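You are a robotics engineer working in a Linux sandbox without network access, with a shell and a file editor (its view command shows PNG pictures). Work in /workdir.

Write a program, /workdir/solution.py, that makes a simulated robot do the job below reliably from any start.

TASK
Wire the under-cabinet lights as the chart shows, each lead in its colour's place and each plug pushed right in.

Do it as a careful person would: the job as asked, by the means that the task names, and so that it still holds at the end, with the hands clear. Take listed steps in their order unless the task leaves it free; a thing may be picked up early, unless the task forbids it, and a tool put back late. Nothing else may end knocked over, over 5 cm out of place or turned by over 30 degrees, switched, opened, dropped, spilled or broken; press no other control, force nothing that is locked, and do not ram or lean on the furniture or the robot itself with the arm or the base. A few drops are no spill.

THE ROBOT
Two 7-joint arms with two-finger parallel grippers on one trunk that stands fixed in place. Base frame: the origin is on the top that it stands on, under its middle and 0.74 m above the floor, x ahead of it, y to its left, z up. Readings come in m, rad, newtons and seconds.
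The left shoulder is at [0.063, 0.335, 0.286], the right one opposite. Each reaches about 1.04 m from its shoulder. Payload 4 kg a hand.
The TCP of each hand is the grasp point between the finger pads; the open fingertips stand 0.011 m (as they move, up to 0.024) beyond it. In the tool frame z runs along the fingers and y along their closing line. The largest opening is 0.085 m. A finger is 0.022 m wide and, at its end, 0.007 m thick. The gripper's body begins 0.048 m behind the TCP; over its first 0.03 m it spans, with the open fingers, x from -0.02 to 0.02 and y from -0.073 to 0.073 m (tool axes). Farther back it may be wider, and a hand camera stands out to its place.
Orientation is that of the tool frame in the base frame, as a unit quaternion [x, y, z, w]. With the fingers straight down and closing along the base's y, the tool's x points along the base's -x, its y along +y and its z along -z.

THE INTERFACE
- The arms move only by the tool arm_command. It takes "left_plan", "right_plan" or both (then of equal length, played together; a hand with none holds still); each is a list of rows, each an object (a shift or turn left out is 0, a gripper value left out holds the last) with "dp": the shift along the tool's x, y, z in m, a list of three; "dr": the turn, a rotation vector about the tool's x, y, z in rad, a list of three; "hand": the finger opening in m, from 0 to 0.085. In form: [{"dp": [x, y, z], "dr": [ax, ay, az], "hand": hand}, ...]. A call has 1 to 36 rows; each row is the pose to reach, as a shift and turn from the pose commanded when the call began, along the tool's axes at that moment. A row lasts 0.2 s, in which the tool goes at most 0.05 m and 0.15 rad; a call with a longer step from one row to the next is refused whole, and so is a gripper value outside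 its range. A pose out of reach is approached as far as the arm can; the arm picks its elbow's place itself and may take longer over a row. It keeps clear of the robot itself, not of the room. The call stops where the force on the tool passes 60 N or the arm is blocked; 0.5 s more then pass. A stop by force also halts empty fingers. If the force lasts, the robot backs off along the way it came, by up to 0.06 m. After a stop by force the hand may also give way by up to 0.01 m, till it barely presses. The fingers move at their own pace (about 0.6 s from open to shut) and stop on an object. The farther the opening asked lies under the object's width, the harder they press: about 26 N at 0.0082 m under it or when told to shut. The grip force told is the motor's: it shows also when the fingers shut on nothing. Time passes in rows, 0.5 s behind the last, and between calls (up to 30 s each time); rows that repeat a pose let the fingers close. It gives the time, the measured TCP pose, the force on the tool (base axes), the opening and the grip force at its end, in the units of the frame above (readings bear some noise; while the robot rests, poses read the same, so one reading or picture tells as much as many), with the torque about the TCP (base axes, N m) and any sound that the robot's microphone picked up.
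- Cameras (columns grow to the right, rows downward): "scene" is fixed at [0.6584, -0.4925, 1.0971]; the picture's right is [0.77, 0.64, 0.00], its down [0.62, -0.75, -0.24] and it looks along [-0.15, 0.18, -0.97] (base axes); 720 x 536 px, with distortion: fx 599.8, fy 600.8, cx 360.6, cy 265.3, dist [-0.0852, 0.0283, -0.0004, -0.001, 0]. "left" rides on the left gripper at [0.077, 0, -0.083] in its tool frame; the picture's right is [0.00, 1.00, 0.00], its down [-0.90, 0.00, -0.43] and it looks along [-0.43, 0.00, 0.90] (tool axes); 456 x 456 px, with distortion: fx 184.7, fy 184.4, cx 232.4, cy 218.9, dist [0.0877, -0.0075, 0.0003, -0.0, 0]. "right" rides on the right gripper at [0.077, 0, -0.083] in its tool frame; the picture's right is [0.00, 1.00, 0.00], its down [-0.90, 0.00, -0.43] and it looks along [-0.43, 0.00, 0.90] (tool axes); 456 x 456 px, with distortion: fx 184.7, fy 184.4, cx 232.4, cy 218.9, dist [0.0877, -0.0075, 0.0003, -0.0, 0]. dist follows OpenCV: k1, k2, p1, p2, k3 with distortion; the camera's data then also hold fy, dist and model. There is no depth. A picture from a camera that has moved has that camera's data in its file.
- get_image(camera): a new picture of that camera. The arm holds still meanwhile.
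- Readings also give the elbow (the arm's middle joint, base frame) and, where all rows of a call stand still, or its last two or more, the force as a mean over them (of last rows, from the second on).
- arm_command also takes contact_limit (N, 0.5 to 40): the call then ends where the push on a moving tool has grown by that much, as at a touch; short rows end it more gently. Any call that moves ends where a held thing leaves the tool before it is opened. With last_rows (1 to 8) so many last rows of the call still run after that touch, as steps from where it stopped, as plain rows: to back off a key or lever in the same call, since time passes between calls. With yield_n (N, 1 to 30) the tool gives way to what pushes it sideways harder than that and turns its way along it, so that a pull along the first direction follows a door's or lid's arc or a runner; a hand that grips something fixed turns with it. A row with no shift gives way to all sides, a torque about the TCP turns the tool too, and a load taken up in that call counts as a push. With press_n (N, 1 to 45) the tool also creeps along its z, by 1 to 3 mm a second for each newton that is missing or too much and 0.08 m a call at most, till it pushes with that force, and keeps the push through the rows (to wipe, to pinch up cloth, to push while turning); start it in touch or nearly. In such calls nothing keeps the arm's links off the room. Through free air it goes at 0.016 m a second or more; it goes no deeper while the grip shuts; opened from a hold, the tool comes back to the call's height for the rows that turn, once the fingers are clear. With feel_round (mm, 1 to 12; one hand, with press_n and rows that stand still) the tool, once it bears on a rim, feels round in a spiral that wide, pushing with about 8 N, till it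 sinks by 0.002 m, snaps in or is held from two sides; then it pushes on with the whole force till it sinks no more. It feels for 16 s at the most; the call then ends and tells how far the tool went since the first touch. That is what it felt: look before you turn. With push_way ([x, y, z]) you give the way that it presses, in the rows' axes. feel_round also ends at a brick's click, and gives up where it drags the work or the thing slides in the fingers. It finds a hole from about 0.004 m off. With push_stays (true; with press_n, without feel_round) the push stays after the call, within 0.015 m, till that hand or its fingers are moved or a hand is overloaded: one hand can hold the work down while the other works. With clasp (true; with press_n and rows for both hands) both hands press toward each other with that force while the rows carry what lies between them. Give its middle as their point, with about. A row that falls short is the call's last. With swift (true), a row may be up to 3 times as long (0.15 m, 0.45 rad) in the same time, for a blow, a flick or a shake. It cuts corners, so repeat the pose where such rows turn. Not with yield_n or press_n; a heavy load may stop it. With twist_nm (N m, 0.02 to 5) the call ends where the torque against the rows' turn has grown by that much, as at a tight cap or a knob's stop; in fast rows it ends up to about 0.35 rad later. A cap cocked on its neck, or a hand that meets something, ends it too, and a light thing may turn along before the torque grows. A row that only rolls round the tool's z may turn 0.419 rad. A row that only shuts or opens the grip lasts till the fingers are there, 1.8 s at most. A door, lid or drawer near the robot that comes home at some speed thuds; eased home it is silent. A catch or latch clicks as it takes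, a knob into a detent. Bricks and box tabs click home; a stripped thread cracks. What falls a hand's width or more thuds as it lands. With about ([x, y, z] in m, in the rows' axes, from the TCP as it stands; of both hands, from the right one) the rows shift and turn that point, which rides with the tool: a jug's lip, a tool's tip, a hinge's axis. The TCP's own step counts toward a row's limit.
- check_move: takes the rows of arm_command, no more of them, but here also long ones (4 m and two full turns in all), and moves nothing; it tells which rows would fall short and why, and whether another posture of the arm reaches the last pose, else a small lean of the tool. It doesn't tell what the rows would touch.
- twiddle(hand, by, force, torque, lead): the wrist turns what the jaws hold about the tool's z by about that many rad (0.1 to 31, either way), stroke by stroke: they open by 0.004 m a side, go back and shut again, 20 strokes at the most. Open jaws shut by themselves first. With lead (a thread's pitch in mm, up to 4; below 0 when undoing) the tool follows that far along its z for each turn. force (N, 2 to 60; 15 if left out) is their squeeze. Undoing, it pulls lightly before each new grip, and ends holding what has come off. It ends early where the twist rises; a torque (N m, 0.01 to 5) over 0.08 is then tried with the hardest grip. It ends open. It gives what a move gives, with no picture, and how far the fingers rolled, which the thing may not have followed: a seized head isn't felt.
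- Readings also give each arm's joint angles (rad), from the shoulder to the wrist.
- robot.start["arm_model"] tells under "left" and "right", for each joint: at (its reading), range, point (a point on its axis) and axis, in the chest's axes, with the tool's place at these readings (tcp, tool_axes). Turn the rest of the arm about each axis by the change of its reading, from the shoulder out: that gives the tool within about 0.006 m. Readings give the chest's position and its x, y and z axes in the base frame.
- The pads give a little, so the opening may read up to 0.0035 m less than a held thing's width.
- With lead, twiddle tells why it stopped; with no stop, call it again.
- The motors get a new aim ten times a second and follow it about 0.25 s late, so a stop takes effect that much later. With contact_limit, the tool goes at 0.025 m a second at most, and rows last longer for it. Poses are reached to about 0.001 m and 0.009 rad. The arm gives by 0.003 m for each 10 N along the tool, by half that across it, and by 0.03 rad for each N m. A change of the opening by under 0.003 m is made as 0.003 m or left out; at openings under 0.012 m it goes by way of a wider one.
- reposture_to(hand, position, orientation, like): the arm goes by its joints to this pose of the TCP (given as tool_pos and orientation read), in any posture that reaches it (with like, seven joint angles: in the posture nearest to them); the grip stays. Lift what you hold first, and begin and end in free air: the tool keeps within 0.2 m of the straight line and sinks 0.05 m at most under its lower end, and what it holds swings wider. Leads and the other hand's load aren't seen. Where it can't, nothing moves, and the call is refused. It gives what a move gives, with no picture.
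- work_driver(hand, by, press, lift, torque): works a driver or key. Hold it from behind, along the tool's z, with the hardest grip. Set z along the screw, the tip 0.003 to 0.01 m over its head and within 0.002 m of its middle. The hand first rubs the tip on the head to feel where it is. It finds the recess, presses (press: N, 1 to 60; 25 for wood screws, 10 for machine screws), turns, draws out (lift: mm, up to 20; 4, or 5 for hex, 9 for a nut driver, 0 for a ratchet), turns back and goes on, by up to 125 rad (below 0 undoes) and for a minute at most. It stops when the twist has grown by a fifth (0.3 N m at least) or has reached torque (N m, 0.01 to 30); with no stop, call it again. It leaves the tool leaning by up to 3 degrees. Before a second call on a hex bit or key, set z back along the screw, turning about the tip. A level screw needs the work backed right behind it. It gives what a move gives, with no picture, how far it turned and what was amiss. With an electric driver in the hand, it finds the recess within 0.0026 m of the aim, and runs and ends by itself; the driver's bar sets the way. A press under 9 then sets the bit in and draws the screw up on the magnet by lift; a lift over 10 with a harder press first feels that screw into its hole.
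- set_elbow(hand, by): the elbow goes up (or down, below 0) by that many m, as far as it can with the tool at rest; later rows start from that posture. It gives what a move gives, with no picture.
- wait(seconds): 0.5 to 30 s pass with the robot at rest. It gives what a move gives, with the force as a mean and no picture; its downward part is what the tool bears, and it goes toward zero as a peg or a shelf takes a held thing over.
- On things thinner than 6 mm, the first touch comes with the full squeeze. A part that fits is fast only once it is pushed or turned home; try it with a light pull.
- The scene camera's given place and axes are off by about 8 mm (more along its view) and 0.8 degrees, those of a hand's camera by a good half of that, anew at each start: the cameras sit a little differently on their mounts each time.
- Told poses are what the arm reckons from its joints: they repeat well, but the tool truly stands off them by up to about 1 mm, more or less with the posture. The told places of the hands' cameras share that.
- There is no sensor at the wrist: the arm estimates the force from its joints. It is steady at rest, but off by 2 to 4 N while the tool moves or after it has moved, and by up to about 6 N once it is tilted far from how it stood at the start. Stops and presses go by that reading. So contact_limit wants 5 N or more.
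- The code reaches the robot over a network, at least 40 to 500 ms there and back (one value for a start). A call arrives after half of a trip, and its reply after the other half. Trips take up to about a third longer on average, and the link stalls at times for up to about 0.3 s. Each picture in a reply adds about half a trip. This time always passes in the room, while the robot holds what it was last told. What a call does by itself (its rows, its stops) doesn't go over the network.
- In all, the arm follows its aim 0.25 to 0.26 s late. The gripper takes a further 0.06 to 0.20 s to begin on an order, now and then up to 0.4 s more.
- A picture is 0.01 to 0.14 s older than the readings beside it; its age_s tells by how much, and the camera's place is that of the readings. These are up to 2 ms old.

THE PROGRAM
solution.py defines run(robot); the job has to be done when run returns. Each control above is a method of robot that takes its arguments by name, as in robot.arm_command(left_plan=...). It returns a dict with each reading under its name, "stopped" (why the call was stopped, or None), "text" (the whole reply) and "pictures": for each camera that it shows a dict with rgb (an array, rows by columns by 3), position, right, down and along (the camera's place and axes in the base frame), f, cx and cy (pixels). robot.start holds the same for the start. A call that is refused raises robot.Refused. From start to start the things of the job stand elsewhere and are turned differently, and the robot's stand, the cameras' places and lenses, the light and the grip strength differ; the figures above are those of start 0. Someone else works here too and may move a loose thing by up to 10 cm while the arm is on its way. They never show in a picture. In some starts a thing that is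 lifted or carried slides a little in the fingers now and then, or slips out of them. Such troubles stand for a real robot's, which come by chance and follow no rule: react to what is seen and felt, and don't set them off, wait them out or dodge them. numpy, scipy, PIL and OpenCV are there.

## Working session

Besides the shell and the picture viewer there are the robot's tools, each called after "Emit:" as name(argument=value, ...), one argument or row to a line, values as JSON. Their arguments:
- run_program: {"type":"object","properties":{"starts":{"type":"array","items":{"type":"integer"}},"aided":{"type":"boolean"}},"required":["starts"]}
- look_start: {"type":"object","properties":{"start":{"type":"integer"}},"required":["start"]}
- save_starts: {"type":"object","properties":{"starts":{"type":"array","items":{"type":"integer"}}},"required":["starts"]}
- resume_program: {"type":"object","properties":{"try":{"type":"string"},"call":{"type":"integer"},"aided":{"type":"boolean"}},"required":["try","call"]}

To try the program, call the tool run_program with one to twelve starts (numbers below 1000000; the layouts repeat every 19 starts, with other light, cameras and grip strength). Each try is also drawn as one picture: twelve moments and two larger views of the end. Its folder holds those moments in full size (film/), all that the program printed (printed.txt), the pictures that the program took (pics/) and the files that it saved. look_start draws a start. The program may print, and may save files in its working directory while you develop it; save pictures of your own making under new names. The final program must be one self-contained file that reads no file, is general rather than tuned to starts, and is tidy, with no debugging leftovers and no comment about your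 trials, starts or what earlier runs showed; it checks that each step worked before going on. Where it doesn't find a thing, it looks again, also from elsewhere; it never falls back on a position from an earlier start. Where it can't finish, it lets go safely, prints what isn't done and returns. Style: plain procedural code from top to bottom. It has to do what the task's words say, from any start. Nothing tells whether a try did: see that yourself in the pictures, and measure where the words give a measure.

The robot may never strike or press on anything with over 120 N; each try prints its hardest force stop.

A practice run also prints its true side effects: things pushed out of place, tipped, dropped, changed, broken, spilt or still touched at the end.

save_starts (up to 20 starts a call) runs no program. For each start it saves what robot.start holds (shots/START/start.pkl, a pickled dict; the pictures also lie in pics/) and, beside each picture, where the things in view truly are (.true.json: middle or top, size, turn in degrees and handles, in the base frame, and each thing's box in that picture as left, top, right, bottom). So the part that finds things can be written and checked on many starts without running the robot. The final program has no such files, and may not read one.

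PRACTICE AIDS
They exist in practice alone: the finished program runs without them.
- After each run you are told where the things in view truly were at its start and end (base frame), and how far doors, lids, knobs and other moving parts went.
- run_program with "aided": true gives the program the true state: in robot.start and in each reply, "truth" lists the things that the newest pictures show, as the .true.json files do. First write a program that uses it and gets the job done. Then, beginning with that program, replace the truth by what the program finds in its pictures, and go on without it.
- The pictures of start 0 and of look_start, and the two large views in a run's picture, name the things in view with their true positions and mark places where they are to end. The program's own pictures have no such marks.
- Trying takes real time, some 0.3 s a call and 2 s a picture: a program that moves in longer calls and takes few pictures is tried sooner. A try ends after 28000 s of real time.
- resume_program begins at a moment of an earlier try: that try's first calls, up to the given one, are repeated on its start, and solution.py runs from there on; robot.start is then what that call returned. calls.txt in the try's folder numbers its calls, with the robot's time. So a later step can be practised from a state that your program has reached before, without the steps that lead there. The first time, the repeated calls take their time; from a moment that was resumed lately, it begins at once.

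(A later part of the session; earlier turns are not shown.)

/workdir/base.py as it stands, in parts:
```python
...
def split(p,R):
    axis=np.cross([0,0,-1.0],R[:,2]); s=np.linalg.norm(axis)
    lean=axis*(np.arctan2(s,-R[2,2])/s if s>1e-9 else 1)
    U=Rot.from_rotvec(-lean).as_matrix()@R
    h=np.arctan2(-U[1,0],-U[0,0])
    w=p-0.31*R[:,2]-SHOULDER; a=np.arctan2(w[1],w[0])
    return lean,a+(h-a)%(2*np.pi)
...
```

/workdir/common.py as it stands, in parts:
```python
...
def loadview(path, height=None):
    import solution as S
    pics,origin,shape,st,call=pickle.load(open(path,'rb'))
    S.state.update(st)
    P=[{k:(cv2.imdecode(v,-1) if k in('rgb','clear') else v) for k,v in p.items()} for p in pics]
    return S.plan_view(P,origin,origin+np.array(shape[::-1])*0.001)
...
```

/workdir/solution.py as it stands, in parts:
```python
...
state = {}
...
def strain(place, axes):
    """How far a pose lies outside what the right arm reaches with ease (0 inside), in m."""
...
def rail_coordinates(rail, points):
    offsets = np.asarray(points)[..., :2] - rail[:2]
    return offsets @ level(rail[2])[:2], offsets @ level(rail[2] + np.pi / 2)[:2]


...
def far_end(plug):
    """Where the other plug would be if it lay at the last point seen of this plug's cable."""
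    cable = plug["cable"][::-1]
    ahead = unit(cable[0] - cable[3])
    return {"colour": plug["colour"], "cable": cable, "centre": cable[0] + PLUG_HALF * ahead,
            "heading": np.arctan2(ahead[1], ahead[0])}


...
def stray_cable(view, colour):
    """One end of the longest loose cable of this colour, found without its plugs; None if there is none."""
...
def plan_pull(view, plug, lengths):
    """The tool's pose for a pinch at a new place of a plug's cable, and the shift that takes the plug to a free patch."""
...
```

```bash
cd /workdir && cat src/90_run.py dbg.py common.py exp5.py mkresume.py; ls runs/023_start52
```

```text
# ---------------------------------------------------------------- the job

def survey(robot, anchor, again):
    """A plan of the bench in front of the rail, with one picture right over the socket anchor; or from elsewhere."""
    rail = state["rail"]
    aside, out, height = ((0.0, 0.095, 0.26), (0.07, 0.08, 0.30), (-0.06, 0.125, 0.27))[again % 3]
    stations = SOCKETS[anchor] + aside + 0.85 * height * np.arange(-4, 5)
    stations = np.unique(np.clip([x for x in stations if -0.12 < x < 0.74], -0.02, 0.64))
    if pose()[0][0] > on_rail(rail, 0.3, 0, 0)[0]:
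        stations = stations[::-1]
    pictures = []
    for x in stations:
        target = on_rail(rail, x, -out, 0.0)
        move(robot, [camera_pose(target, target + height * UP, tool_axes(rail[2] - np.pi / 2))], opening=NARROW)
        if len(pictures) == 1:
            raise_elbow(robot)
        pictures.append(bench_picture(robot))
    state["view"] = plan_view(pictures, rail[:2] + [-0.22, -0.26], rail[:2] + [0.78, 0.02])
    return state["view"]


def first_move(lead, left_socket, right_socket):
    """The plug to start with and its socket, such that the loop opens and the other plug stays on the bench."""
    _, left, right = lead
    ahead = level(left["heading"]) + level(right["heading"])
    if np.cross(ahead, np.r_[left["centre"] - right["centre"], 0.0])[2] < 0:
        left, right = right, left
    return (left, left_socket) if ahead[0] > 0 and left["colour"] != "white" else (right, right_socket)


def trouble(view, plug, socket):
    """How far the plug has to go and how crowded it lies."""
    way = (plug["centre"] - socket_place(state["rail"], socket)[:2]) * [1, 2]
    return np.linalg.norm(way) + 0.0003 * min(plan_grip(view, plug)[0], 200)


def next_move(view, colour, left_socket, right_socket, misses):
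    """The plug to take next for this line of the chart and its socket.

    Where it isn't found: the end of the lead from which a cable runs to it, if there is one, and None."""
    lines = [names for shade, *names in CHART if shade == colour and not set(names) <= state["seated"]]
    in_use = [name for names in lines for name in names if name in state["seated"]]
    leads, plugs = find_leads(view, colour, len(lines), in_use)
    sure = [lead for lead in leads if lead[0] < (35 if len(leads) == len(lines) else 18)]
    spare = [plug for plug in plugs if "socket" not in plug and len(plug["cable"]) > 10
             and not any(same_body(plug, other) for lead in sure for other in lead[1:])]
    for seated, socket in ((left_socket, right_socket), (right_socket, left_socket)):
        if seated in state["seated"]:
            found = [lead[2] for lead in sure if lead[1].get("socket") == seated]
            if len(sure) == len(lines) - 1:
                found += [lead[2] for lead in leads if lead[1].get("socket") == seated and lead[2]["score"] > 0.65]
                found += spare
            if found:
                return found[0], socket
            return next(plug for plug in plugs if plug.get("socket") == seated), None
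    moves = [first_move(lead, left_socket, right_socket) for lead in sure if "socket" not in lead[1]]
    if moves:
        return min(moves, key=lambda move: trouble(view, *move))
    if not spare:
        return stray_cable(view, colour), None
    plug = max(spare, key=lambda plug: len(plug["cable"]))
    alone = len(in_use) == len(sure) and (misses > 2 or hangs(plug))
    return plug, right_socket if alone else None


def wire(robot, colour, left_socket, right_socket):
    """Join two sockets by a lead of this colour, one plug after the other, looking anew after each step."""
    misses, pulls, regrips, failed_at = 0, 0, 0, np.full(2, np.inf)
    for _ in range(14):
        if state["pops"] or state["doubtful"]:
            check_sockets(robot)
        if {left_socket, right_socket} <= state["seated"] or misses > 4:
            return
        view = survey(robot, left_socket if left_socket in state["seated"] else right_socket, misses)
        plug, socket = next_move(view, colour, left_socket, right_socket, misses)
        if socket is None:
            if misses > 0 and plug is not None:
                fetch_end(robot, view, plug, misses - 1)
            misses += 1
            continue
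        stuck = np.linalg.norm(plug["centre"] - failed_at) < 0.01
        fit, close_view = (None, None) if stuck else look_closely(robot, plug, plan_hold(plug, socket)["flip"])
        if stuck or (fit and plan_grip(close_view, fit)[0] > CROWDED * (1 + pulls ** 2)):
            pull_cable(robot, view, plug, (0.03, 0.045, 0.06, 0.08))
            pulls, failed_at = pulls + 1, np.full(2, np.inf)
            continue
        hold = pick_up(robot, close_view, fit, socket) if fit else None
        if hold is None:
            failed_at = plug["centre"]
        elif hold["offset"][2] > FIRM_DEPTH and regrips < 2:
            put_down(robot, hold, fit["centre"])
            regrips, failed_at = regrips + 1, np.full(2, np.inf)
        else:
            plug_in(robot, hold, socket)
            misses, pulls, regrips, failed_at, state["pinched"] = 0, 0, 0, np.full(2, np.inf), []


def withdraw(robot):
    """Set down what may still be in the hand, and take the hand up and away from the work."""
    state["aim"]["right"] = None
    place, axes = pose()
    if holds_plug():
        move(robot, [(np.r_[place[:2], FINGER_END + 0.004], axes)], step=0.005, contact_limit=8)
        let_go(robot)
        place, axes = pose()
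    move(robot, [(np.r_[place[:2], max(place[2], 0.22)], axes)], opening=NARROW)


def run(robot):
    state.update(reply=robot.start, aim={}, seated=set(), doubtful=set(), pops=0, pinched=[])
    try:
        park_left_hand(robot)
        ready_right_hand(robot)
        if locate_rail(robot):
            for _ in range(4):
                for line in CHART:
                    wire(robot, *line)
                check_sockets(robot)
                if len(state["seated"]) == len(SOCKETS) and not state["pops"]:
                    break
        else:
            print("The rail with the sockets was not found.")
    except robot.Refused as refusal:
        print("A move was refused:", refusal)
    withdraw(robot)
    for colour, *names in CHART:
        if not set(names) <= state["seated"]:
            print(f"Not done: the {colour} lead from {names[0]} to {names[1]}.")


# ======== development logging (not part of the final program)
import time as _time, sys as _sys
import os as _os
_log = None if _os.environ.get("OFFLINE") else open("log.txt", "w")
_n = {"call": 0, "view": 0}
def _p(*a):
    if _log: print(*a, file=_log, flush=True)
def _r(x, k=1000): return np.round(np.asarray(x, float) * k, 1).tolist()
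class _Robot:
    def __init__(self, robot): self._r = robot
    def __getattr__(self, name):
        f = getattr(self._r, name)
        if not callable(f) or name == "Refused": return f
        def g(**kw):
            r = f(**kw); _n["call"] += 1
            if r.get("t", 0) > 1500: raise RuntimeError("time cap")
            if r.get("truth"): _n["truth"] = r["truth"]
            if name != "get_image":
                extra = [l for l in r["text"].split("\n") if l and not l.startswith(("t:", "left_", "right_", "chest", "truth", "right joints", "left joints"))]
                fr = _sys._getframe(1)
                while fr.f_code.co_name in ("command", "move", "set_fingers", "listen") or fr.f_code.co_name.startswith("_"): fr = fr.f_back
                _p(f"  #{_n['call']} t={r['t']:.0f} {fr.f_code.co_name}", _r(r["right_tool_pos"]), "F", r["right_wrist_force"], "o", r["right_opening"], r["right_grip_force"], "q3", r["right_joint angles"][2], *[e[:90] for e in extra])
            return r
        return g
def _mosaic(view, k=1):
    G = plane(np.r_[view["origin"], LEAD_PLANE], [1, 0, 0], [0, 1, 0], (view["seen"].shape[0] * k, view["seen"].shape[1] * k), CELL / k)
    P = view["pictures"]; C = [sample(p, G) for p in P]
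    d = np.stack([np.linalg.norm(G - p["position"], axis=2) + 10 * ~c[1] for p, c in zip(P, C)])
    M = np.take_along_axis(np.stack([c[0] for c in C]), d.argmin(0)[None, ..., None], 0)[0]
    return np.ascontiguousarray((M * 150 / np.median(M[..., 1])).clip(0, 255).astype(np.uint8)[::-1])
def _px(view, p, k=1):
    c = (np.asarray(p)[:2] - view["origin"]) / CELL
    return int(round(c[0] * k)), int(round(view["seen"].shape[0] * k - 1 - c[1] * k))
def _arrow(im, view, p, k=1, col=(255, 0, 255)):
    a = level(p["heading"])[:2]
    cv2.arrowedLine(im, _px(view, p["centre"] - 0.023 * a, k), _px(view, p["centre"] + 0.023 * a, k), col, 1, cv2.LINE_AA, tipLength=0.2)
def _save(name, im, text):
    _n["view"] += 1
    cv2.putText(im, f"#{_n['call']} " + text, (3, im.shape[0] - 5), 0, 0.4, (255, 255, 0), 1)
    cv2.imwrite(f"v{_n['view']:02d}_{name}.jpg", im[..., ::-1], [1, 92])
def _keep(view):
    import pickle
    pics = [{k: (cv2.imencode(".png", v)[1] if k in ("rgb", "clear") else v) for k, v in p.items()} for p in view["pictures"]]
    pickle.dump((pics, view["origin"], view["seen"].shape, {k: v for k, v in state.items() if k not in ("reply", "view")}, _n["call"]), open(f"v{_n['view']:02d}.pkl", "wb"))
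def _wrap(name):
    def deco(after):
        f = globals().get(name)
        if f is None or not _log: return
        def _g(*a, **kw):
            t = _time.process_time(); out = f(*a, **kw); after(out, _time.process_time() - t, *a, **kw); return out
        globals()[name] = _g
    return deco
@_wrap("measure_rail")
def _a(out, dt, *a): _p("CAL", out[0].round(5).tolist(), out[1].round(5).tolist(), out[2])
def _step(c): _n["s"] = _n.get("s", "") + c
@_wrap("find_leads")
def _a(out, dt, view, colour, count, sockets):
    im = _mosaic(view); leads, plugs = out
    for p in plugs:
        if not any(same_body(p, o) for l in leads for o in l[1:]):
            _arrow(im, view, p, 1, (0, 255, 0))
            if "socket" in p:
                for q in p["cable"][::2]: cv2.circle(im, _px(view, q), 0, (0, 255, 0), 1)
    for cost, a, b in leads:
        for q in a["cable"][::2]: cv2.circle(im, _px(view, q), 0, (255, 0, 0), 1)
        _arrow(im, view, a); _arrow(im, view, b)
    text = f"{colour} {count} {sockets} " + " ".join(f"{l[0]:.0f}({l[1]['score']:.2f},{l[2]['score']:.2f})" for l in leads)
    _save("survey", im, text); _keep(view); _p("LEADS", _n["view"], text, f"{dt:.1f}s")
@_wrap("look_closely")
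def _a(out, dt, robot, plug, flip):
    fit, view = out; im = _mosaic(view, 2)
    _arrow(im, view, plug, 2, (0, 255, 255))
    if fit: _arrow(im, view, fit, 2)
    text = f"{fit['score']:.2f} c{plan_grip(view, fit)[0]:.0f}/{plan_grip(state['view'], plug)[0]:.0f} {_r(plan_grip(view, fit)[1:])}" if fit else "gone"
    _save("close", im, text); _keep(view)
    if not fit: _step("g")
    _p("CLOSE", _n["view"], text, _r(plug["centre"]), round(np.degrees(plug["heading"])), fit and _r(fit["centre"] - plug["centre"]))
@_wrap("pick_up")
def _a(out, dt, robot, view, plug, socket):
    _p("PICK", socket, out and (np.degrees([out["flip"], out["pitch"], out["roll"]]).round().tolist(), _r(out["offset"]))); _step("" if out else "p")
@_wrap("put_down")
def _a(out, dt, *a): _p("PUTDOWN"); _step("v")
@_wrap("carry")
def _a(out, dt, *a): _step("" if out else "h")
@_wrap("rock_home")
def _a(out, dt, *a): _step("R" if out else "r")
@_wrap("push_in")
def _a(out, dt, robot, hold, socket): _p("PUSH", socket, out, _r(socket_place(state["rail"], socket))); _step("+" if out else "x")
@_wrap("next_move")
def _a(out, dt, *a): _step("" if out[1] else "?")
@_wrap("plan_pull")
def _a(out, dt, view, plug, lengths):
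    centre = plug["centre"]
    _step("c" if len(lengths) > 2 else "f")
    if out:
        im = _mosaic(view); tip = out[0] + FINGER_END * out[1][:, 2]
        cv2.arrowedLine(im, _px(view, tip), _px(view, tip + out[2]), (255, 0, 0), 1, cv2.LINE_AA); cv2.circle(im, _px(view, centre), 9, (255, 0, 255), 1)
        _save("pull", im, "pull")
    _p("PULL", _n["view"], out and (_r(out[0]), _r(out[2])))
@_wrap("haul_in")
def _a(out, dt, *a): _step("H"); _p("HAUL")
@_wrap("stray_cable")
def _a(out, dt, *a): _step("s" if out else ""); _p("STRAY", out and len(out["cable"]), f"{dt:.1f}s")
@_wrap("look_at_sockets")
def _a(out, dt, robot): _step("|"); _p("SOCKETS", {k: round(float(v) * 1000, 1) for k, v in out.items()}, "seated", len(state["seated"]), "pops", state["pops"], state["doubtful"])
@_wrap("reseat")
def _a(out, dt, robot, socket, gap, only): _step("d" if out else "e"); _p("RESEAT", socket, gap, only, out, socket in state["seated"])
_run = run
def run(robot):
    r = _Robot(robot)
    try:
        _run(r)
        if "view" in state: survey(r, "splitter 2", 0); _save("survey", _mosaic(state["view"]), "last"); _keep(state["view"])
    finally:
        print("STEPS", _n.get("s")); _p("STEPS", _n.get("s"))
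import os; os.environ['OFFLINE']='1'
import pickle, json, numpy as np, cv2
def load(s): return pickle.load(open(f'/workdir/shots/{s}/start.pkl','rb'))
def truth(s,c='scene'): return json.load(open(f'/workdir/shots/{s}/pics/000_{c}.true.json'))['things']
def project(cam,P):
    P=np.asarray(P,float); d=P-np.asarray(cam['position'])
    z=d@np.asarray(cam['along']); x=d@np.asarray(cam['right'])/z; y=d@np.asarray(cam['down'])/z
    k1,k2,p1,p2,k3=cam['dist']; r2=x*x+y*y; g=1+r2*(k1+r2*(k2+r2*k3))
    return np.stack([cam['cx']+cam['f']*(x*g+2*p1*x*y+p2*(r2+2*x*x)),cam['cy']+cam['fy']*(y*g+p1*(r2+2*y*y)+2*p2*x*y)],-1)
def ortho(cam,z,x0,x1,y0,y1,res):
    X,Y=np.meshgrid(np.arange(x0,x1,res),np.arange(y1,y0,-res))
    uv=project(cam,np.stack([X,Y,X*0+z],-1)).astype(np.float32)
    return cv2.remap(cam['rgb'],uv[...,0],uv[...,1],cv2.INTER_CUBIC)
def loadpic(path):
    cam=json.load(open(path[:-4]+'.json')); cam={k:(np.array(v) if isinstance(v,list) else v) for k,v in cam.items()}
    cam['rgb']=cv2.imread(path)[...,::-1].copy(); return cam
def save(p,im): cv2.imwrite(p,np.ascontiguousarray(im[...,::-1]) if im.ndim==3 else im)
def sheet(files,out,cols=3,scale=1.0,crop=None):
    ims=[]
    for f in files:
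        im=cv2.imread(f)
        if crop: im=im[crop[1]:crop[3],crop[0]:crop[2]]
        im=cv2.resize(im,None,fx=scale,fy=scale,interpolation=cv2.INTER_CUBIC)
        cv2.putText(im,f.split('/')[-1][:-4],(4,14),0,0.45,(0,255,255),1); ims.append(im)
    h=max(i.shape[0] for i in ims); w=max(i.shape[1] for i in ims)
    ims=[cv2.copyMakeBorder(i,0,h-i.shape[0],0,w-i.shape[1],0) for i in ims]
    while len(ims)%cols: ims.append(ims[0]*0)
    cv2.imwrite(out,np.vstack([np.hstack(ims[k:k+cols]) for k in range(0,len(ims),cols)]))
def ortho_y(cam,y,x0,x1,z0,z1,res):
    X,Z=np.meshgrid(np.arange(x0,x1,res),np.arange(z1,z0,-res))
    uv=project(cam,np.stack([X,X*0+y,Z],-1)).astype(np.float32)
    return cv2.remap(cam['rgb'],uv[...,0],uv[...,1],cv2.INTER_CUBIC)
def ray(cam,uv):
    K=np.array([[cam['f'],0,cam['cx']],[0,cam['fy'],cam['cy']],[0,0,1]])
    n=cv2.undistortPointsIter(np.asarray(uv,float).reshape(-1,1,2),K,np.asarray(cam['dist'],float),None,None,(3,50,1e-9)).reshape(-1,2)
    d=n[:,:1]*cam['right']+n[:,1:]*cam['down']+cam['along']
    return d/np.linalg.norm(d,axis=1,keepdims=True)
def tri(obs):
    A=np.zeros((3,3));b=np.zeros(3)
    for cam,uv in obs:
        d=ray(cam,uv)[0]; M=np.eye(3)-np.outer(d,d); A+=M; b+=M@cam['position']
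    return np.linalg.solve(A,b)
from scipy.spatial.transform import Rotation as Rot
def fix(cam,e):
    c=dict(cam); M=np.stack([cam['right'],cam['down'],cam['along']],1)
    c['position']=cam['position']+M@e[:3]; M=M@Rot.from_rotvec(e[3:6]).as_matrix()
    c['right'],c['down'],c['along']=M.T
    return c
def grid(im,x0,y1,res,step=0.01,lab=1):
    im=np.ascontiguousarray(im)
    for x in np.arange(np.ceil(x0/step)*step,x0+im.shape[1]*res,step):
        u=int(round((x-x0)/res)); cv2.line(im,(u,0),(u,8),(255,255,0),1)
        if round(x/step)%lab==0: cv2.putText(im,f'{x*1000:.0f}',(u-10,20),0,0.35,(255,255,0),1)
    for y in np.arange(np.floor(y1/step)*step,y1-im.shape[0]*res,-step):
        v=int(round((y1-y)/res)); cv2.line(im,(0,v),(8,v),(255,255,0),1)
        if round(y/step)%lab==0: cv2.putText(im,f'{y*1000:.0f}',(10,v+4),0,0.35,(255,255,0),1)
    return im
def br(im,g=1.7): return np.clip(im*g,0,255).astype(np.uint8)
import glob,re
def handpic(path,err,opening=0.024):
    import solution as S
    p=loadpic(path)
    M=np.stack([p['right'],p['down'],p['along']],1)
    T=np.array([[0,1,0],[-0.903,0,-0.43],[-0.43,0,0.903]]).T
    axes=M@T.T; place=p['position']-axes@S.CAMERA_IN_TOOL
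    p['clear']=np.ones(p['rgb'].shape[:2],np.uint8); q=S.without_gripper(S.corrected(p,np.array(err)),place,axes,opening); q['tool']=(place,axes); return q
def scenepic(path):
    p=loadpic(path); p['clear']=np.ones(p['rgb'].shape[:2],np.uint8); return p
def mosaic(view):
    import solution as S
    G=S.plane(np.r_[view['origin'],S.LEAD_PLANE],[1,0,0],[0,1,0],view['seen'].shape,0.001)
    P=view['pictures']; C=[S.sample(p,G) for p in P]
    dist=np.stack([np.linalg.norm(G-p['position'],axis=2)+10*~c[1] for p,c in zip(P,C)])
    k=dist.argmin(0); M=np.take_along_axis(np.stack([c[0] for c in C]),k[None,...,None],0)[0]
    M=M*150/np.median(M[...,1])
    return np.ascontiguousarray(M.clip(0,255).astype(np.uint8)[::-1])
def px(view,p,k=1): 
    c=(np.asarray(p)[:2]-view['origin'])/0.001
    return int(round((c[0]+.5)*k)),int(round((view['seen'].shape[0]-0.5-c[1])*k))
def mapimg(view): return np.ascontiguousarray((np.stack([view['black'],view['white'],view['blue']],-1)*255).astype(np.uint8)[::-1])
def drawplug(im,view,p,col=(255,0,255),k=1):
    import solution as S
    a=S.level(p['heading'])[:2]
    cv2.arrowedLine(im,px(view,p['centre']-0.023*a,k),px(view,p['centre']+0.023*a,k),col,1,cv2.LINE_AA,tipLength=0.2)
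    cv2.putText(im,f"{p['score']*100:.0f}",px(view,p['centre']+[0,0.009*(1 if a[0]>0 else -2)],k),0,0.36,col,1)
def runcal(d):
    for l in open(d+'/printed.txt'):
        if l.startswith('CAL'):
            a=re.findall(r'\[[^\]]*\]',l); return np.array(eval(a[0])),np.array(eval(a[1]))
def rightpics(d): return sorted(glob.glob(d+'/pics/*right.png'))
def lasts(n,out='v/a.png',scale=0.8,cols=2):
    ds=sorted(glob.glob(f'runs/{n:03d}_*'),key=lambda d:int(d.split('start')[1])); ims=[]
    for d in ds:
        im=cv2.resize(cv2.imread(sorted(glob.glob(d+'/*survey.jpg'))[-1]),None,fx=scale,fy=scale,interpolation=cv2.INTER_AREA)
        cv2.putText(im,d.split('_')[1],(4,16),0,0.55,(0,255,255),2); ims.append(im)
    while len(ims)%cols: ims.append(ims[0]*0)
    cv2.imwrite(out,np.vstack([np.hstack(ims[k:k+cols]) for k in range(0,len(ims),cols)]))
def loadview(path, height=None):
    import solution as S
    pics,origin,shape,st,call=pickle.load(open(path,'rb'))
    S.state.update(st)
    P=[{k:(cv2.imdecode(v,-1) if k in('rgb','clear') else v) for k,v in p.items()} for p in pics]
    return S.plan_view(P,origin,origin+np.array(shape[::-1])*0.001)
def runstate(d):
    import solution as S
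    l=[x for x in open(d+'/log.txt') if x.startswith('CAL')][0]; a=re.findall(r'\[[^\]]*\]',l)
    S.state.update({'rail':np.array(eval(a[0])),'camera error':np.array(eval(a[1])),'seated':set()})
def picat(d,call):
    import solution as S
    return handpic(glob.glob(f'{d}/pics/*{call:03d}_right.png')[0],S.state['camera error'])
def picat(d,call):
    import solution as S
    calls=[int(l.split()[0]) for l in open(d+'/calls.txt') if 'get_image' in l]
    files=sorted((f for f in glob.glob(d+'/pics/*.png') if '/000_' not in f),key=lambda f:int(f.split('/')[-1].split('_')[0]))
    return handpic(files[calls.index(call)],S.state['camera error'])
def show(d,nums,out='v/a.png',crop=None,cols=2):
    ims=[]
    for n in nums:
        f=glob.glob(f'runs/{d}/v{n:02d}_*.jpg')[0]; im=cv2.imread(f)
        if crop and im.shape[1]>500: im=np.hstack([im[:,crop[0]:crop[1]]])
        cv2.putText(im,f'v{n}',(3,14),0,0.5,(0,255,255),2); ims.append(im)
    h=max(i.shape[0] for i in ims); rows=[[]]; W=1600
    for im in ims:
        if sum(i.shape[1] for i in rows[-1])+im.shape[1]>W: rows.append([])
        rows[-1].append(cv2.copyMakeBorder(im,0,h-im.shape[0],0,2,0))
    rows=[np.hstack(r) for r in rows]; W=max(r.shape[1] for r in rows)
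    cv2.imwrite(out,np.vstack([cv2.copyMakeBorder(r,0,0,0,W-r.shape[1],0) for r in rows]))
def _run(robot):
    resume(robot)
    for line in CHART:
        if line[0] == "white": wire(robot, *line)
    check_sockets(robot)
    withdraw(robot)
    print(len(state["seated"]))
import sys,pickle,numpy as np
pics,origin,shape,st,call=pickle.load(open(f'runs/{sys.argv[1]}/v{int(sys.argv[2]):02d}.pkl','rb'))
open('resume_state.py','w').write(f'''

def resume(robot):
    state.update(reply=robot.start, aim={{}}, seated={st["seated"]!r} or set(), doubtful=set(), pops=0, pinched=[], rail=np.array({st["rail"].tolist()}))
    state["camera error"] = np.array({st["camera error"].tolist()})
def held(robot, label):
    r = robot.get_image(camera="right"); place, axes = pose()
    for t in r.get("truth") or []:
        if "plug" in t["name"] and np.linalg.norm(np.array(t["centre"]) - place) < 0.04:
            print(label, "in tool", np.round(axes.T @ (np.array(t["centre"]) - place) * 1000, 1), t["centre"], "tilt", t["tilt"], "yaw", t["yaw"])
def say(label):
    r = state["reply"]; x, y = rail_coordinates(state["rail"], pose()[0])
    print(label, np.round([x * 1000, y * 1000, pose()[0][2] * 1000], 1), r["right_wrist_force"], r["right_moment"], r["right_opening"], r.get("heard"), (r["stopped"] or "")[:60])
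''')
calls.txt
film
film.png
log.txt
pics
printed.txt
solution.py
v01.pkl
v01_survey.jpg
v02.pkl
v02_survey.jpg
v03_pull.jpg
v04.pkl
v04_survey.jpg
v05_pull.jpg
v06.pkl
v06_survey.jpg
v07_pull.jpg
v08.pkl
v08_survey.jpg
v09_pull.jpg
v10.pkl
v10_survey.jpg
```

```bash
cd /workdir && python3 -c "
from common import *
import cv2,glob
ims=[]
for n in (3,5,7,9,10):
    im=cv2.imread(glob.glob(f'runs/023_start52/v{n:02d}_*.jpg')[0])[:,620:1000]
    im=cv2.resize(im,None,fx=1.4,fy=1.4,interpolation=cv2.INTER_CUBIC); cv2.putText(im,f'v{n}',(3,14),0,0.5,(0,255,255),2); ims.append(im)
ims.append(ims[0]*0)
cv2.imwrite('v/a.png',np.vstack([np.hstack(ims[:3]),np.hstack(ims[3:])]))
"
```

```text
(no output)
```

View /workdir/v/a.png

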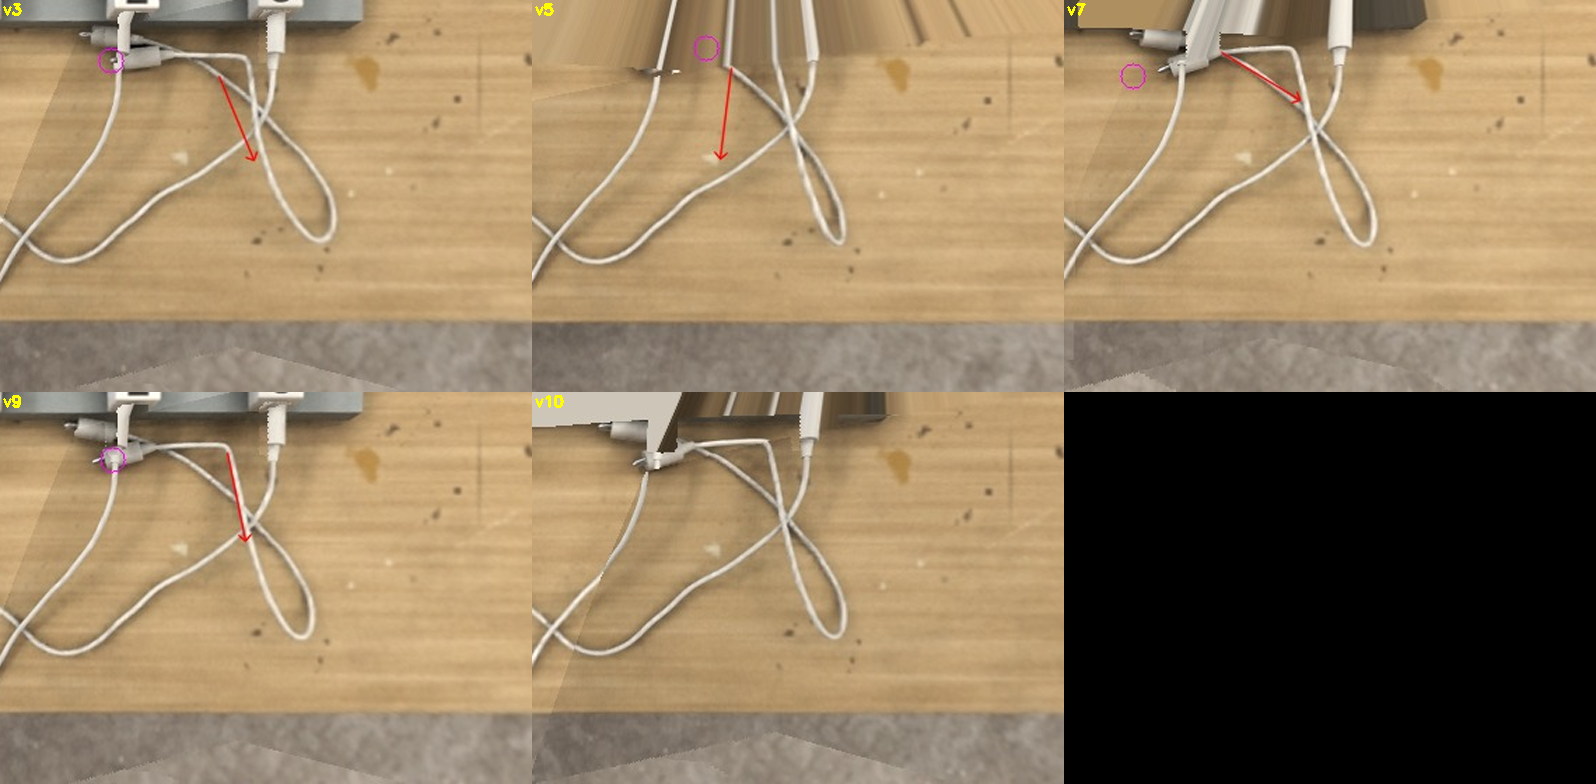

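```bash
cd /workdir && for f in runs/0*/log.txt; do grep -h -A9 "^PULL" $f | grep -E "PULL|pull_cable|come_down" | sed "s|^|$(echo $f | cut -d/ -f2) |"; done | awk '{ $2=$2; print }' | cut -c1-150 | grep -vE "come_down" | tail -90
```

```text
018_start40 #195 t=480 pull_cable [424.7, -269.3, 25.3] F [0.2, 0.1, 0.1] o 0.0144 0.1 q3 0.485
018_start40 #196 t=481 pull_cable [424.5, -269.3, 25.1] F [0.4, 0.3, 0.0] o 0.0068 28.2 q3 0.485
018_start40 #197 t=486 pull_cable [502.7, -283.8, 28.9] F [-1.5, 1.8, -0.1] o 0.0068 28.0 q3 0.525
018_start43 PULL 17 ([428.6, -406.8, 24.0], [-24.9, -16.7, -0.0])
018_start43 #168 t=405 pull_cable [428.7, -406.8, 25.0] F [-1.3, -0.4, 0.5] o 0.0151 0.0 q3 1.161
018_start43 #169 t=406 pull_cable [428.8, -406.7, 25.0] F [-1.1, -0.4, 0.6] o 0.0076 36.8 q3 1.161
018_start43 #170 t=409 pull_cable [403.6, -424.0, 29.0] F [0.8, 0.6, 0.2] o 0.0076 37.2 q3 1.164
018_start45 PULL 24 ([269.5, -323.0, 26.0], [-40.1, 20.4, -0.0])
018_start45 #239 t=508 pull_cable [268.7, -324.3, 27.2] F [1.2, 1.5, 0.7] o 0.0144 0.0 q3 0.609
018_start45 #240 t=509 pull_cable [269.1, -324.6, 27.3] F [1.4, 0.9, 1.3] o 0.002 28.2 q3 0.609
018_start45 #241 t=512 pull_cable [229.3, -304.1, 31.7] F [1.2, -0.5, 0.9] o 0.002 27.4 q3 0.559
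018_start45 PULL 29 ([596.7, -384.8, 24.0], [-1.7, 65.0, -0.0])
018_start45 #284 t=606 pull_cable [597.0, -385.2, 24.8] F [0.4, 0.6, 0.1] o 0.0151 0.1 q3 0.387
018_start45 #285 t=607 pull_cable [597.2, -385.2, 25.0] F [0.7, 0.4, 0.2] o 0.002 27.6 q3 0.387
018_start45 #286 t=611 pull_cable [595.7, -320.7, 29.0] F [0.2, -1.5, 0.5] o 0.002 27.8 q3 0.38
018_start45 PULL 31 ([600.4, -367.4, 24.0], [-34.0, 104.6, -0.0])
018_start45 #301 t=636 pull_cable [600.8, -367.4, 26.5] F [0.9, -0.4, 2.5] o 0.0151 0.3 q3 0.344
018_start45 #302 t=637 pull_cable [600.2, -367.8, 27.0] F [1.0, -0.9, 1.5] o 0.0023 27.9 q3 0.339
018_start45 #303 t=642 pull_cable [582.3, -314.6, 85.8] F [1.9, -0.9, 0.6] o 0.0023 27.5 q3 0.356
018_start45 #304 t=646 pull_cable [566.1, -263.1, 31.1] F [0.5, -0.4, 0.7] o 0.0023 27.8 q3 0.309
018_start45 PULL 33 ([617.7, -328.2, 24.0], [-16.8, 62.8, -0.0])
018_start45 #318 t=670 pull_cable [616.9, -328.1, 24.8] F [1.2, 0.6, 2.2] o 0.0144 0.1 q3 0.461
018_start45 #319 t=671 pull_cable [617.0, -328.2, 24.8] F [1.3, 0.5, 2.2] o 0.002 27.3 q3 0.461
018_start45 #320 t=675 pull_cable [600.0, -265.1, 29.6] F [0.9, -1.6, 1.0] o 0.002 27.5 q3 0.454
018_start45 PULL 36 ([620.7, -307.2, 24.0], [63.6, 13.5, -0.0])
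018_start45 #351 t=723 pull_cable [620.7, -306.9, 25.0] F [0.2, 1.1, 0.7] o 0.0151 0.3 q3 0.468
018_start45 #352 t=724 pull_cable [620.6, -307.1, 24.9] F [0.2, 0.6, 0.8] o 0.002 28.1 q3 0.468
018_start45 #353 t=729 pull_cable [685.3, -294.0, 29.2] F [-0.2, 0.3, 1.6] o 0.002 27.8 q3 0.466
018_start45 PULL 38 ([640.0, -348.9, 24.0], [-5.7, 64.8, -0.0])
018_start45 #369 t=756 pull_cable [641.5, -348.7, 25.0] F [0.4, 0.1, -0.1] o 0.0151 0.1 q3 0.415
018_start45 #370 t=757 pull_cable [642.1, -348.2, 24.9] F [0.3, -0.2, 0.1] o 0.002 27.8 q3 0.417
018_start45 #371 t=761 pull_cable [636.5, -283.5, 29.3] F [0.8, -1.1, 1.1] o 0.002 28.1 q3 0.41
018_start45 PULL 40 ([637.2, -325.8, 24.0], [12.5, 79.0, -0.0])
018_start45 #385 t=788 pull_cable [638.5, -324.9, 25.3] F [1.2, 1.2, 0.4] o 0.0148 0.0 q3 0.401
018_start45 #386 t=789 pull_cable [638.5, -325.8, 25.5] F [1.2, 1.5, 0.3] o 0.0016 27.3 q3 0.4
018_start45 #387 t=793 pull_cable [651.2, -246.9, 28.8] F [1.7, -2.0, 1.1] o 0.0016 27.4 q3 0.419
018_start47 PULL 15 ([368.6, -402.4, 24.0], [-27.7, -11.5, -0.0])
018_start47 #153 t=370 pull_cable [368.6, -402.3, 24.8] F [1.4, 0.5, 2.0] o 0.0144 0.1 q3 0.206
018_start47 #154 t=371 pull_cable [368.3, -402.2, 25.6] F [2.3, -0.6, 3.6] o 0.0015 30.1 q3 0.208
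018_start47 #155 t=375 pull_cable [340.2, -413.0, 28.6] F [-0.6, 0.5, 2.0] o 0.0015 30.3 q3 0.178
018_start47 PULL 22 ([502.1, -377.9, 24.0], [21.1, -21.3, -0.0])
018_start47 #208 t=510 pull_cable [503.4, -376.8, 24.9] F [-1.0, -1.0, -0.1] o 0.0152 0.1 q3 0.552
018_start47 #209 t=511 pull_cable [503.4, -376.9, 24.9] F [-1.0, -0.9, -0.1] o 0.0068 29.5 q3 0.552
018_start47 #210 t=514 pull_cable [524.0, -399.2, 27.8] F [-1.1, 0.2, 0.1] o 0.0068 29.0 q3 0.557
018_start48 PULL 19 ([451.9, -350.2, 24.0], [44.4, -7.0, -0.0])
018_start48 #189 t=440 pull_cable [452.1, -350.2, 24.9] F [-0.7, 0.0, -1.8] o 0.0152 0.1 q3 0.297
018_start48 #190 t=440 pull_cable [452.1, -350.1, 25.0] F [-0.7, 0.2, -1.5] o 0.0024 44.8 q3 0.297
018_start48 #191 t=444 pull_cable [496.1, -357.5, 29.1] F [-0.2, 0.6, -2.0] o 0.002 44.3 q3 0.319
018_start49 PULL 23 ([522.2, -246.4, 24.0], [20.6, -40.0, -0.0])
018_start49 PULL 26 ([528.7, -260.6, 24.0], [25.8, -54.2, -0.0])
018_start49 #245 t=602 pull_cable [528.4, -260.3, 24.9] F [0.4, -1.3, -0.7] o 0.0151 0.1 q3 0.737
018_start49 #246 t=604 pull_cable [528.3, -260.2, 24.9] F [0.3, -1.3, -0.6] o 0.0029 36.1 q3 0.737
018_start49 #247 t=608 pull_cable [553.9, -314.6, 28.8] F [-0.1, 0.2, 1.8] o 0.0029 35.6 q3 0.731
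018_start52 PULL 13 ([639.3, -335.1, 24.0], [12.5, -58.7, -0.0])
018_start52 #137 t=329 pull_cable [639.9, -334.5, 25.2] F [0.1, -1.5, -0.8] o 0.0152 0.1 q3 0.421
018_start52 #138 t=330 pull_cable [640.0, -334.4, 25.4] F [0.0, -1.4, -0.6] o 0.0025 33.0 q3 0.421
018_start52 #139 t=334 pull_cable [652.4, -393.0, 28.9] F [-0.4, -0.2, -1.8] o 0.002 32.9 q3 0.415
018_start52 PULL 22 ([325.4, -290.8, 24.9], [-21.4, 21.0, -0.0])
018_start52 #211 t=478 pull_cable [324.5, -291.0, 26.2] F [-1.0, 1.1, -1.5] o 0.0152 0.1 q3 -0.304
018_start52 #212 t=479 pull_cable [324.4, -291.0, 26.3] F [-1.1, 1.1, -1.6] o 0.0065 31.6 q3 -0.304
018_start52 #213 t=483 pull_cable [303.4, -270.0, 30.7] F [1.5, 0.2, 0.1] o 0.0065 31.5 q3 -0.3
018_start54 PULL 15 ([694.3, -293.3, 24.0], [43.5, 11.6, -0.0])
018_start54 #143 t=309 pull_cable [693.8, -293.9, 23.9] F [0.9, -0.1, 2.7] o 0.0157 0.0 q3 0.175
018_start54 #144 t=310 pull_cable [693.9, -293.9, 24.0] F [0.9, -0.1, 2.9] o 0.0028 31.3 q3 0.175
018_start54 #145 t=314 pull_cable [737.3, -283.0, 28.1] F [0.9, 0.0, 0.9] o 0.0028 30.5 q3 0.18
021_start45 PULL 5 ([458.7, -293.9, 24.0], [44.7, -5.2, -0.0])
021_start45 #50 t=683 pull_cable [459.0, -293.5, 25.2] F [0.4, 0.9, 0.7] o 0.0151 0.1 q3 0.454
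021_start45 #51 t=684 pull_cable [459.3, -293.2, 25.4] F [0.4, 0.8, 0.7] o 0.0072 26.9 q3 0.454
021_start45 #52 t=688 pull_cable [503.8, -298.6, 28.7] F [0.4, 0.5, 1.9] o 0.0072 27.5 q3 0.475
022_start52 PULL 3 ([852.6, -255.3, 26.3], [31.0, -57.1, -0.0])
022_start52 PULL 5 ([877.2, -271.4, 29.0], [26.4, -59.4, -0.0])
022_start52 #34 t=493 pull_cable [877.4, -270.5, 29.0] F [-1.2, -2.4, -3.4] o 0.0152 0.0 q3 0.473
022_start52 #35 t=494 pull_cable [877.5, -270.8, 29.3] F [-2.1, -2.1, -2.2] o 0.0 30.9 q3 0.478
022_start52 PULL 7 ([868.2, -263.0, 27.8], [28.0, -58.7, -0.0])
022_start52 #50 t=537 pull_cable [869.5, -261.9, 29.0] F [-1.4, -2.5, -2.5] o 0.0152 0.1 q3 0.51
022_start52 #51 t=538 pull_cable [869.9, -261.7, 29.6] F [-1.8, -0.6, -3.1] o 0.0 26.1 q3 0.51
022_start52 PULL 9 ([879.7, -260.5, 27.8], [24.9, -60.1, -0.0])
022_start52 #66 t=581 pull_cable [880.7, -259.3, 28.0] F [-2.4, -0.6, -1.0] o 0.0147 0.0 q3 0.4
022_start52 #67 t=582 pull_cable [880.8, -259.3, 27.9] F [-1.7, -0.7, -2.1] o 0.0015 32.5 q3 0.4
022_start52 #68 t=587 pull_cable [905.9, -319.6, 32.5] F [-2.2, -0.5, -1.0] o 0.0015 33.2 q3 0.377
023_start52 PULL 3 ([873.5, -262.7, 26.0], [24.9, -60.1, -0.0])
023_start52 #19 t=457 pull_cable [875.3, -261.0, 28.9] F [-1.6, -1.1, 3.1] o 0.0155 0.1 q3 0.621
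023_start52 #20 t=458 pull_cable [876.2, -258.8, 29.1] F [-1.0, -0.9, 1.6] o 0.0 23.3 q3 0.616
023_start52 PULL 5 ([860.8, -258.3, 26.3], [-8.5, -64.4, -0.0])
023_start52 #31 t=497 pull_cable [862.6, -258.4, 29.5] F [-0.9, -0.8, 2.4] o 0.0147 0.0 q3 0.527
023_start52 #32 t=498 pull_cable [863.2, -256.9, 29.7] F [-0.9, 0.1, 1.1] o 0.0 26.7 q3 0.522
023_start52 PULL 7 ([834.2, -256.0, 26.0], [55.4, -34.0, -0.0])
023_start52 PULL 9 ([879.3, -250.7, 27.4], [13.3, -63.6, -0.0])
023_start52 #59 t=579 pull_cable [877.8, -249.0, 29.5] F [-0.3, -1.6, -2.5] o 0.0147 0.0 q3 0.583
023_start52 #60 t=580 pull_cable [877.9, -248.1, 29.3] F [-1.0, -0.5, -3.1] o 0.0 26.1 q3 0.585
```

```bash
cd /workdir && cat > /tmp/a.py <<'E'
from common import *
import solution as S
for n in (2,4,6,8):
    v=loadview(f'runs/023_start52/v{n:02d}.pkl')
    S.state['view']=v
    plug=S.stray_cable(v,'white'); end=S.far_end(plug)
    place,axes,shift=S.plan_pull(v,dict(end,cable=end['cable'][:-12]),(0.065,0.08))
    print(n,place.round(4),'z axis',axes[:,2].round(2),'x',axes[:,0].round(2),'y',axes[:,1].round(2),'cam',(place+axes@S.CAMERA_IN_TOOL).round(3), 'strain',S.strain(place,axes))
    print(S.rail_coordinates(S.state['rail'],place+axes@S.CAMERA_IN_TOOL), S.rail_coordinates(S.state['rail'],place))
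E
PYTHONPATH=. python3 /tmp/a.py; grep -h "^PICK" runs/018*/log.txt | awk '{print}' | grep -E ", (2[05]|30)\.0, " | head -20
```

```text
Traceback (most recent call last):
  File "/tmp/a.py", line 1, in <module>
    from common import *
  File "/workdir/common.py", line 2, in <module>
    import pickle, json, numpy as np, cv2
ModuleNotFoundError: No module named 'cv2'
```

```bash
cd /workdir && cp /tmp/a.py t_x.py && python3 t_x.py; grep -h "^PICK" runs/018*/log.txt | grep -E ", (2[05]|30)\.0, " | head -20
```

```text
2 [ 0.8735 -0.2627  0.026 ] z axis [ 0.46 -0.35 -0.82] x [ 0.65 -0.5   0.57] y [-0.61 -0.79  0.  ] cam [ 0.886 -0.272  0.138] strain 0.0
(np.float64(0.5578115407705503), np.float64(-0.03623994889208769)) (np.float64(0.5455460786079033), np.float64(-0.026815871764983353))
4 [ 0.8608 -0.2583  0.0263] z axis [ 0.4  -0.3  -0.87] x [ 0.69 -0.53  0.5 ] y [-0.61 -0.79 -0.  ] cam [ 0.881 -0.274  0.137] strain 0.0
(np.float64(0.5528558194923695), np.float64(-0.03780791920806124)) (np.float64(0.5328858432462428), np.float64(-0.022464135673913296))
6 [ 0.8342 -0.256   0.026 ] z axis [ 0.25  0.06 -0.97] x [0.94 0.23 0.26] y [ 0.23 -0.97  0.  ] cam [ 0.886 -0.244  0.126] strain 0.0
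(np.float64(0.557772434644345), np.float64(-0.007814828219058252)) (np.float64(0.5063321641363338), np.float64(-0.020131742452992884))
8 [ 0.8793 -0.2507  0.0274] z axis [ 0.44 -0.38 -0.82] x [ 0.51 -0.64  0.57] y [-0.74 -0.66 -0.09] cam [ 0.882 -0.269  0.139] strain 0.012809936741080885
(np.float64(0.5543839239967093), np.float64(-0.03292225250365898)) (np.float64(0.5513588360212601), np.float64(-0.014876384929564121))
```

```bash
cd /workdir && ls runs/018_start52/*.jpg | head -30 | xargs -n1 basename | tr '\n' ' '; grep STEPS runs/018*/log.txt; python3 -c "
from common import *
import cv2,glob
ims=[]
for f in sorted(glob.glob('runs/018_start52/v*_survey.jpg'))[2:8]:
    im=cv2.imread(f)[:,250:1000]; cv2.putText(im,f.split('/')[-1][:3],(3,14),0,0.5,(0,255,255),2); ims.append(im)
cv2.imwrite('v/a.png',np.vstack([np.hstack(ims[k:k+2]) for k in (0,2,4)]))
"
```

```text
v01_survey.jpg v02_close.jpg v03_survey.jpg v04_close.jpg v05_survey.jpg v06_close.jpg v07_survey.jpg v08_close.jpg v09_survey.jpg v10_close.jpg v11_survey.jpg v12_close.jpg v13_pull.jpg v14_survey.jpg v15_close.jpg v16_survey.jpg v17_survey.jpg v18_survey.jpg v19_survey.jpg v20_survey.jpg v21_close.jpg v22_pull.jpg v23_survey.jpg v24_close.jpg v25_survey.jpg v26_close.jpg v27_survey.jpg v28_survey.jpg v29_survey.jpg v30_survey.jpg runs/018_start38/log.txt:STEPS +++++++p+++|
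runs/018_start39/log.txt:STEPS ++++++cpc++++|
runs/018_start40/log.txt:STEPS +++R++++pc+v++|
runs/018_start42/log.txt:STEPS +++++++ggp+v++|
runs/018_start43/log.txt:STEPS ++++++pc++++|
runs/018_start45/log.txt:STEPS +++++R+??g?++|c+??f?f?f|??f?f?f|rerererererereere+|rrd
runs/018_start47/log.txt:STEPS ++++++c+pc+++|
runs/018_start48/log.txt:STEPS +++++++pc+++|
runs/018_start49/log.txt:STEPS +++++++xvppcc+++|
runs/018_start51/log.txt:STEPS ++++++++v++|
runs/018_start52/log.txt:STEPS +R++++c+????c++|????|????|????|
runs/018_start54/log.txt:STEPS ++++ppc+++rx|rRd++|
```

View /workdir/v/a.png

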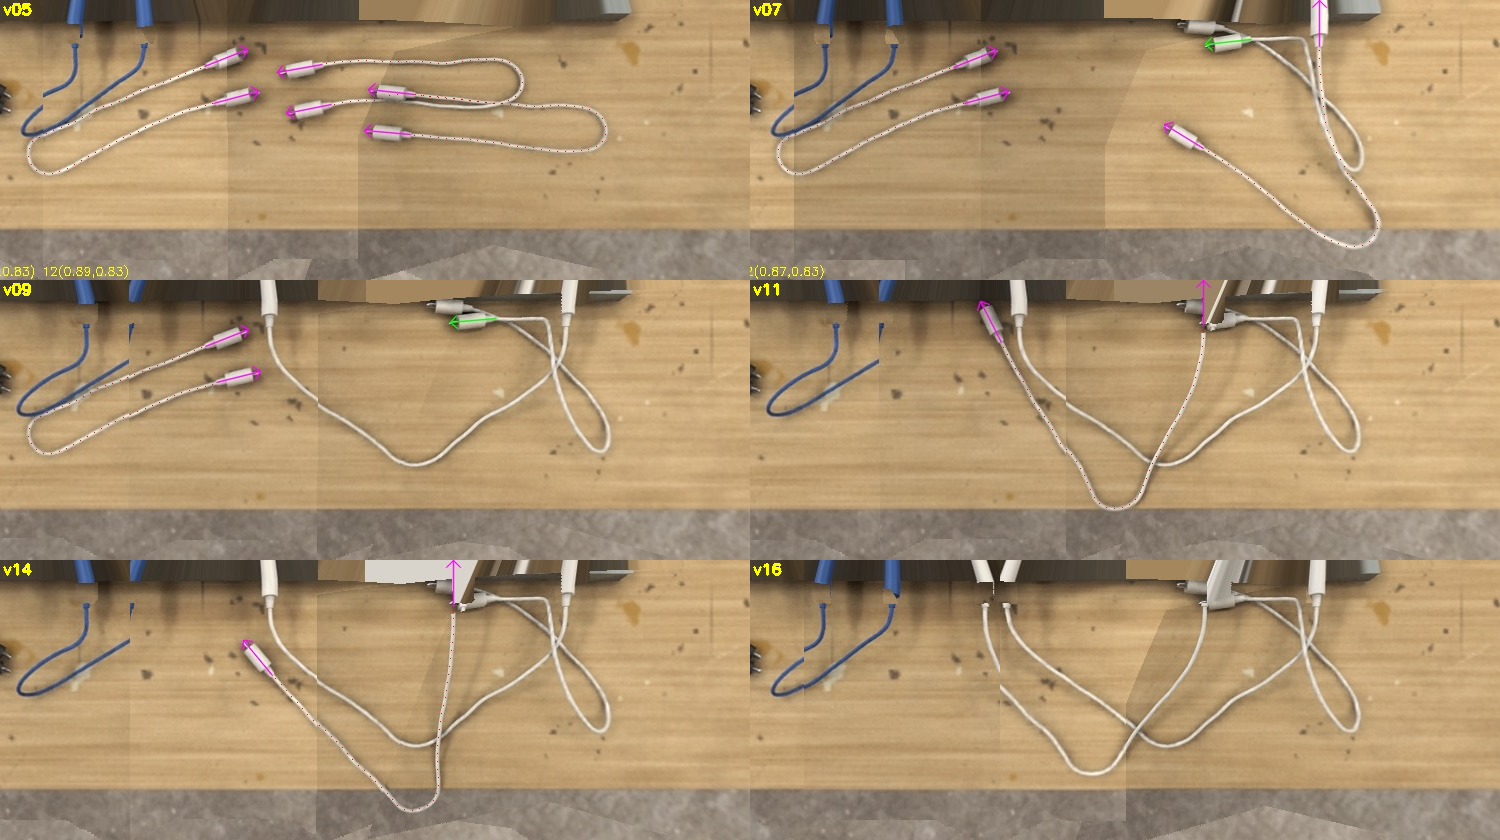

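```bash
cd /workdir && grep -A22 "^CLOSE 6" runs/018_start52/log.txt | cut -c1-170; python3 -c "
from common import *
import cv2,glob
im=cv2.imread('runs/018_start52/v06_close.jpg'); cv2.imwrite('v/a.png',cv2.resize(im,None,fx=2,fy=2,interpolation=cv2.INTER_CUBIC))
"; grep -h -B4 "^PICK" runs/018*/log.txt | grep pick_up | awk '{for(i=1;i<=NF;i++) if($i=="o") print $(i+1)}' | sort | uniq -c
```

```text
CLOSE 6 0.85 c102/14 [0.0, 4.0, 4.0] [749.1, -308.8] 174 [1.5, -0.6]
  #73 t=160 come_down [752.2, -309.6, 73.8] F [-1.3, -0.1, -1.2] o 0.0235 0.0 q3 0.271
  #74 t=163 come_down [752.7, -309.8, 24.3] F [0.5, 0.5, 0.8] o 0.0235 0.1 q3 0.262
  #75 t=164 pick_up [752.8, -309.7, 24.7] F [0.6, 0.6, 0.8] o 0.0135 33.5 q3 0.262
  #76 t=167 pick_up [752.5, -310.2, 74.4] F [-1.0, 0.2, -2.6] o 0.0135 32.9 q3 0.262
PICK light 3 ([0.0, 0.0, 0.0], [-2.2, -0.0, 17.7])
  #77 t=175 carry [905.8, -277.4, 45.1] F [-1.8, -1.5, -2.8] o 0.014 32.9 q3 0.504
  #78 t=177 push_in [905.4, -265.8, 44.8] F [-1.6, -1.3, -2.4] o 0.014 33.3 q3 0.513
  #79 t=187 push_in [905.8, -248.8, 46.4] F [-0.9, -3.2, -2.5] o 0.0135 32.7 q3 0.609 the right tool went since the first touch: [-0.0005, 0.0089, 0.0] heard: snap stoppe
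PUSH light 3 True [914.9, -235.8, 31.0]
  #80 t=188 let_go [905.8, -248.8, 46.3] F [-0.9, -2.2, -3.1] o 0.0245 0.0 q3 0.609
  #81 t=189 let_go [890.8, -247.3, 109.4] F [-2.7, -0.6, -3.2] o 0.0245 0.0 q3 0.614
  #82 t=194 survey [851.1, -381.1, 152.6] F [0.6, -1.4, -3.1] o 0.0245 0.1 q3 -0.044
  #83 t=196 survey [843.3, -407.3, 162.1] F [-2.5, -0.6, -2.8] o 0.0245 0.0 q3 -0.175
  #85 t=197 survey [694.2, -407.9, 177.1] F [1.6, 0.7, -2.9] o 0.0245 0.0 q3 -0.126
  #87 t=199 survey [472.6, -408.3, 176.9] F [1.3, 1.1, -1.3] o 0.0245 0.0 q3 -0.18
  #89 t=201 survey [316.7, -408.1, 176.9] F [0.9, 0.7, -1.5] o 0.0245 0.0 q3 -0.18
LEADS 7 white 3 ['light 3'] 7(0.90,0.90) 12(0.87,0.83) 9.7s
  #91 t=217 look_closely [727.0, -313.3, 94.0] F [-0.7, 0.0, -2.1] o 0.0245 0.1 q3 0.279
CLOSE 8 0.91 c0/0 [0.0, 4.0, 4.0] [791.2, -353.5] 149 [0.2, 0.2]
  #93 t=222 come_down [779.7, -345.5, 96.1] F [-0.6, -0.4, -1.5] o 0.0213 0.0 q3 -0.183
  #94 t=224 come_down [790.4, -352.5, 76.6] F [-0.2, 0.1, -1.2] o 0.0213 0.0 q3 -0.257
  #95 t=226 come_down [790.5, -352.4, 27.0] F [0.5, 1.9, -0.1] o 0.0213 0.0 q3 -0.248
      2 0.0024
      1 0.0029
      4 0.0134
     17 0.0135
      8 0.0136
     27 0.0137
     18 0.0139
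    120 0.014
     50 0.0141
```

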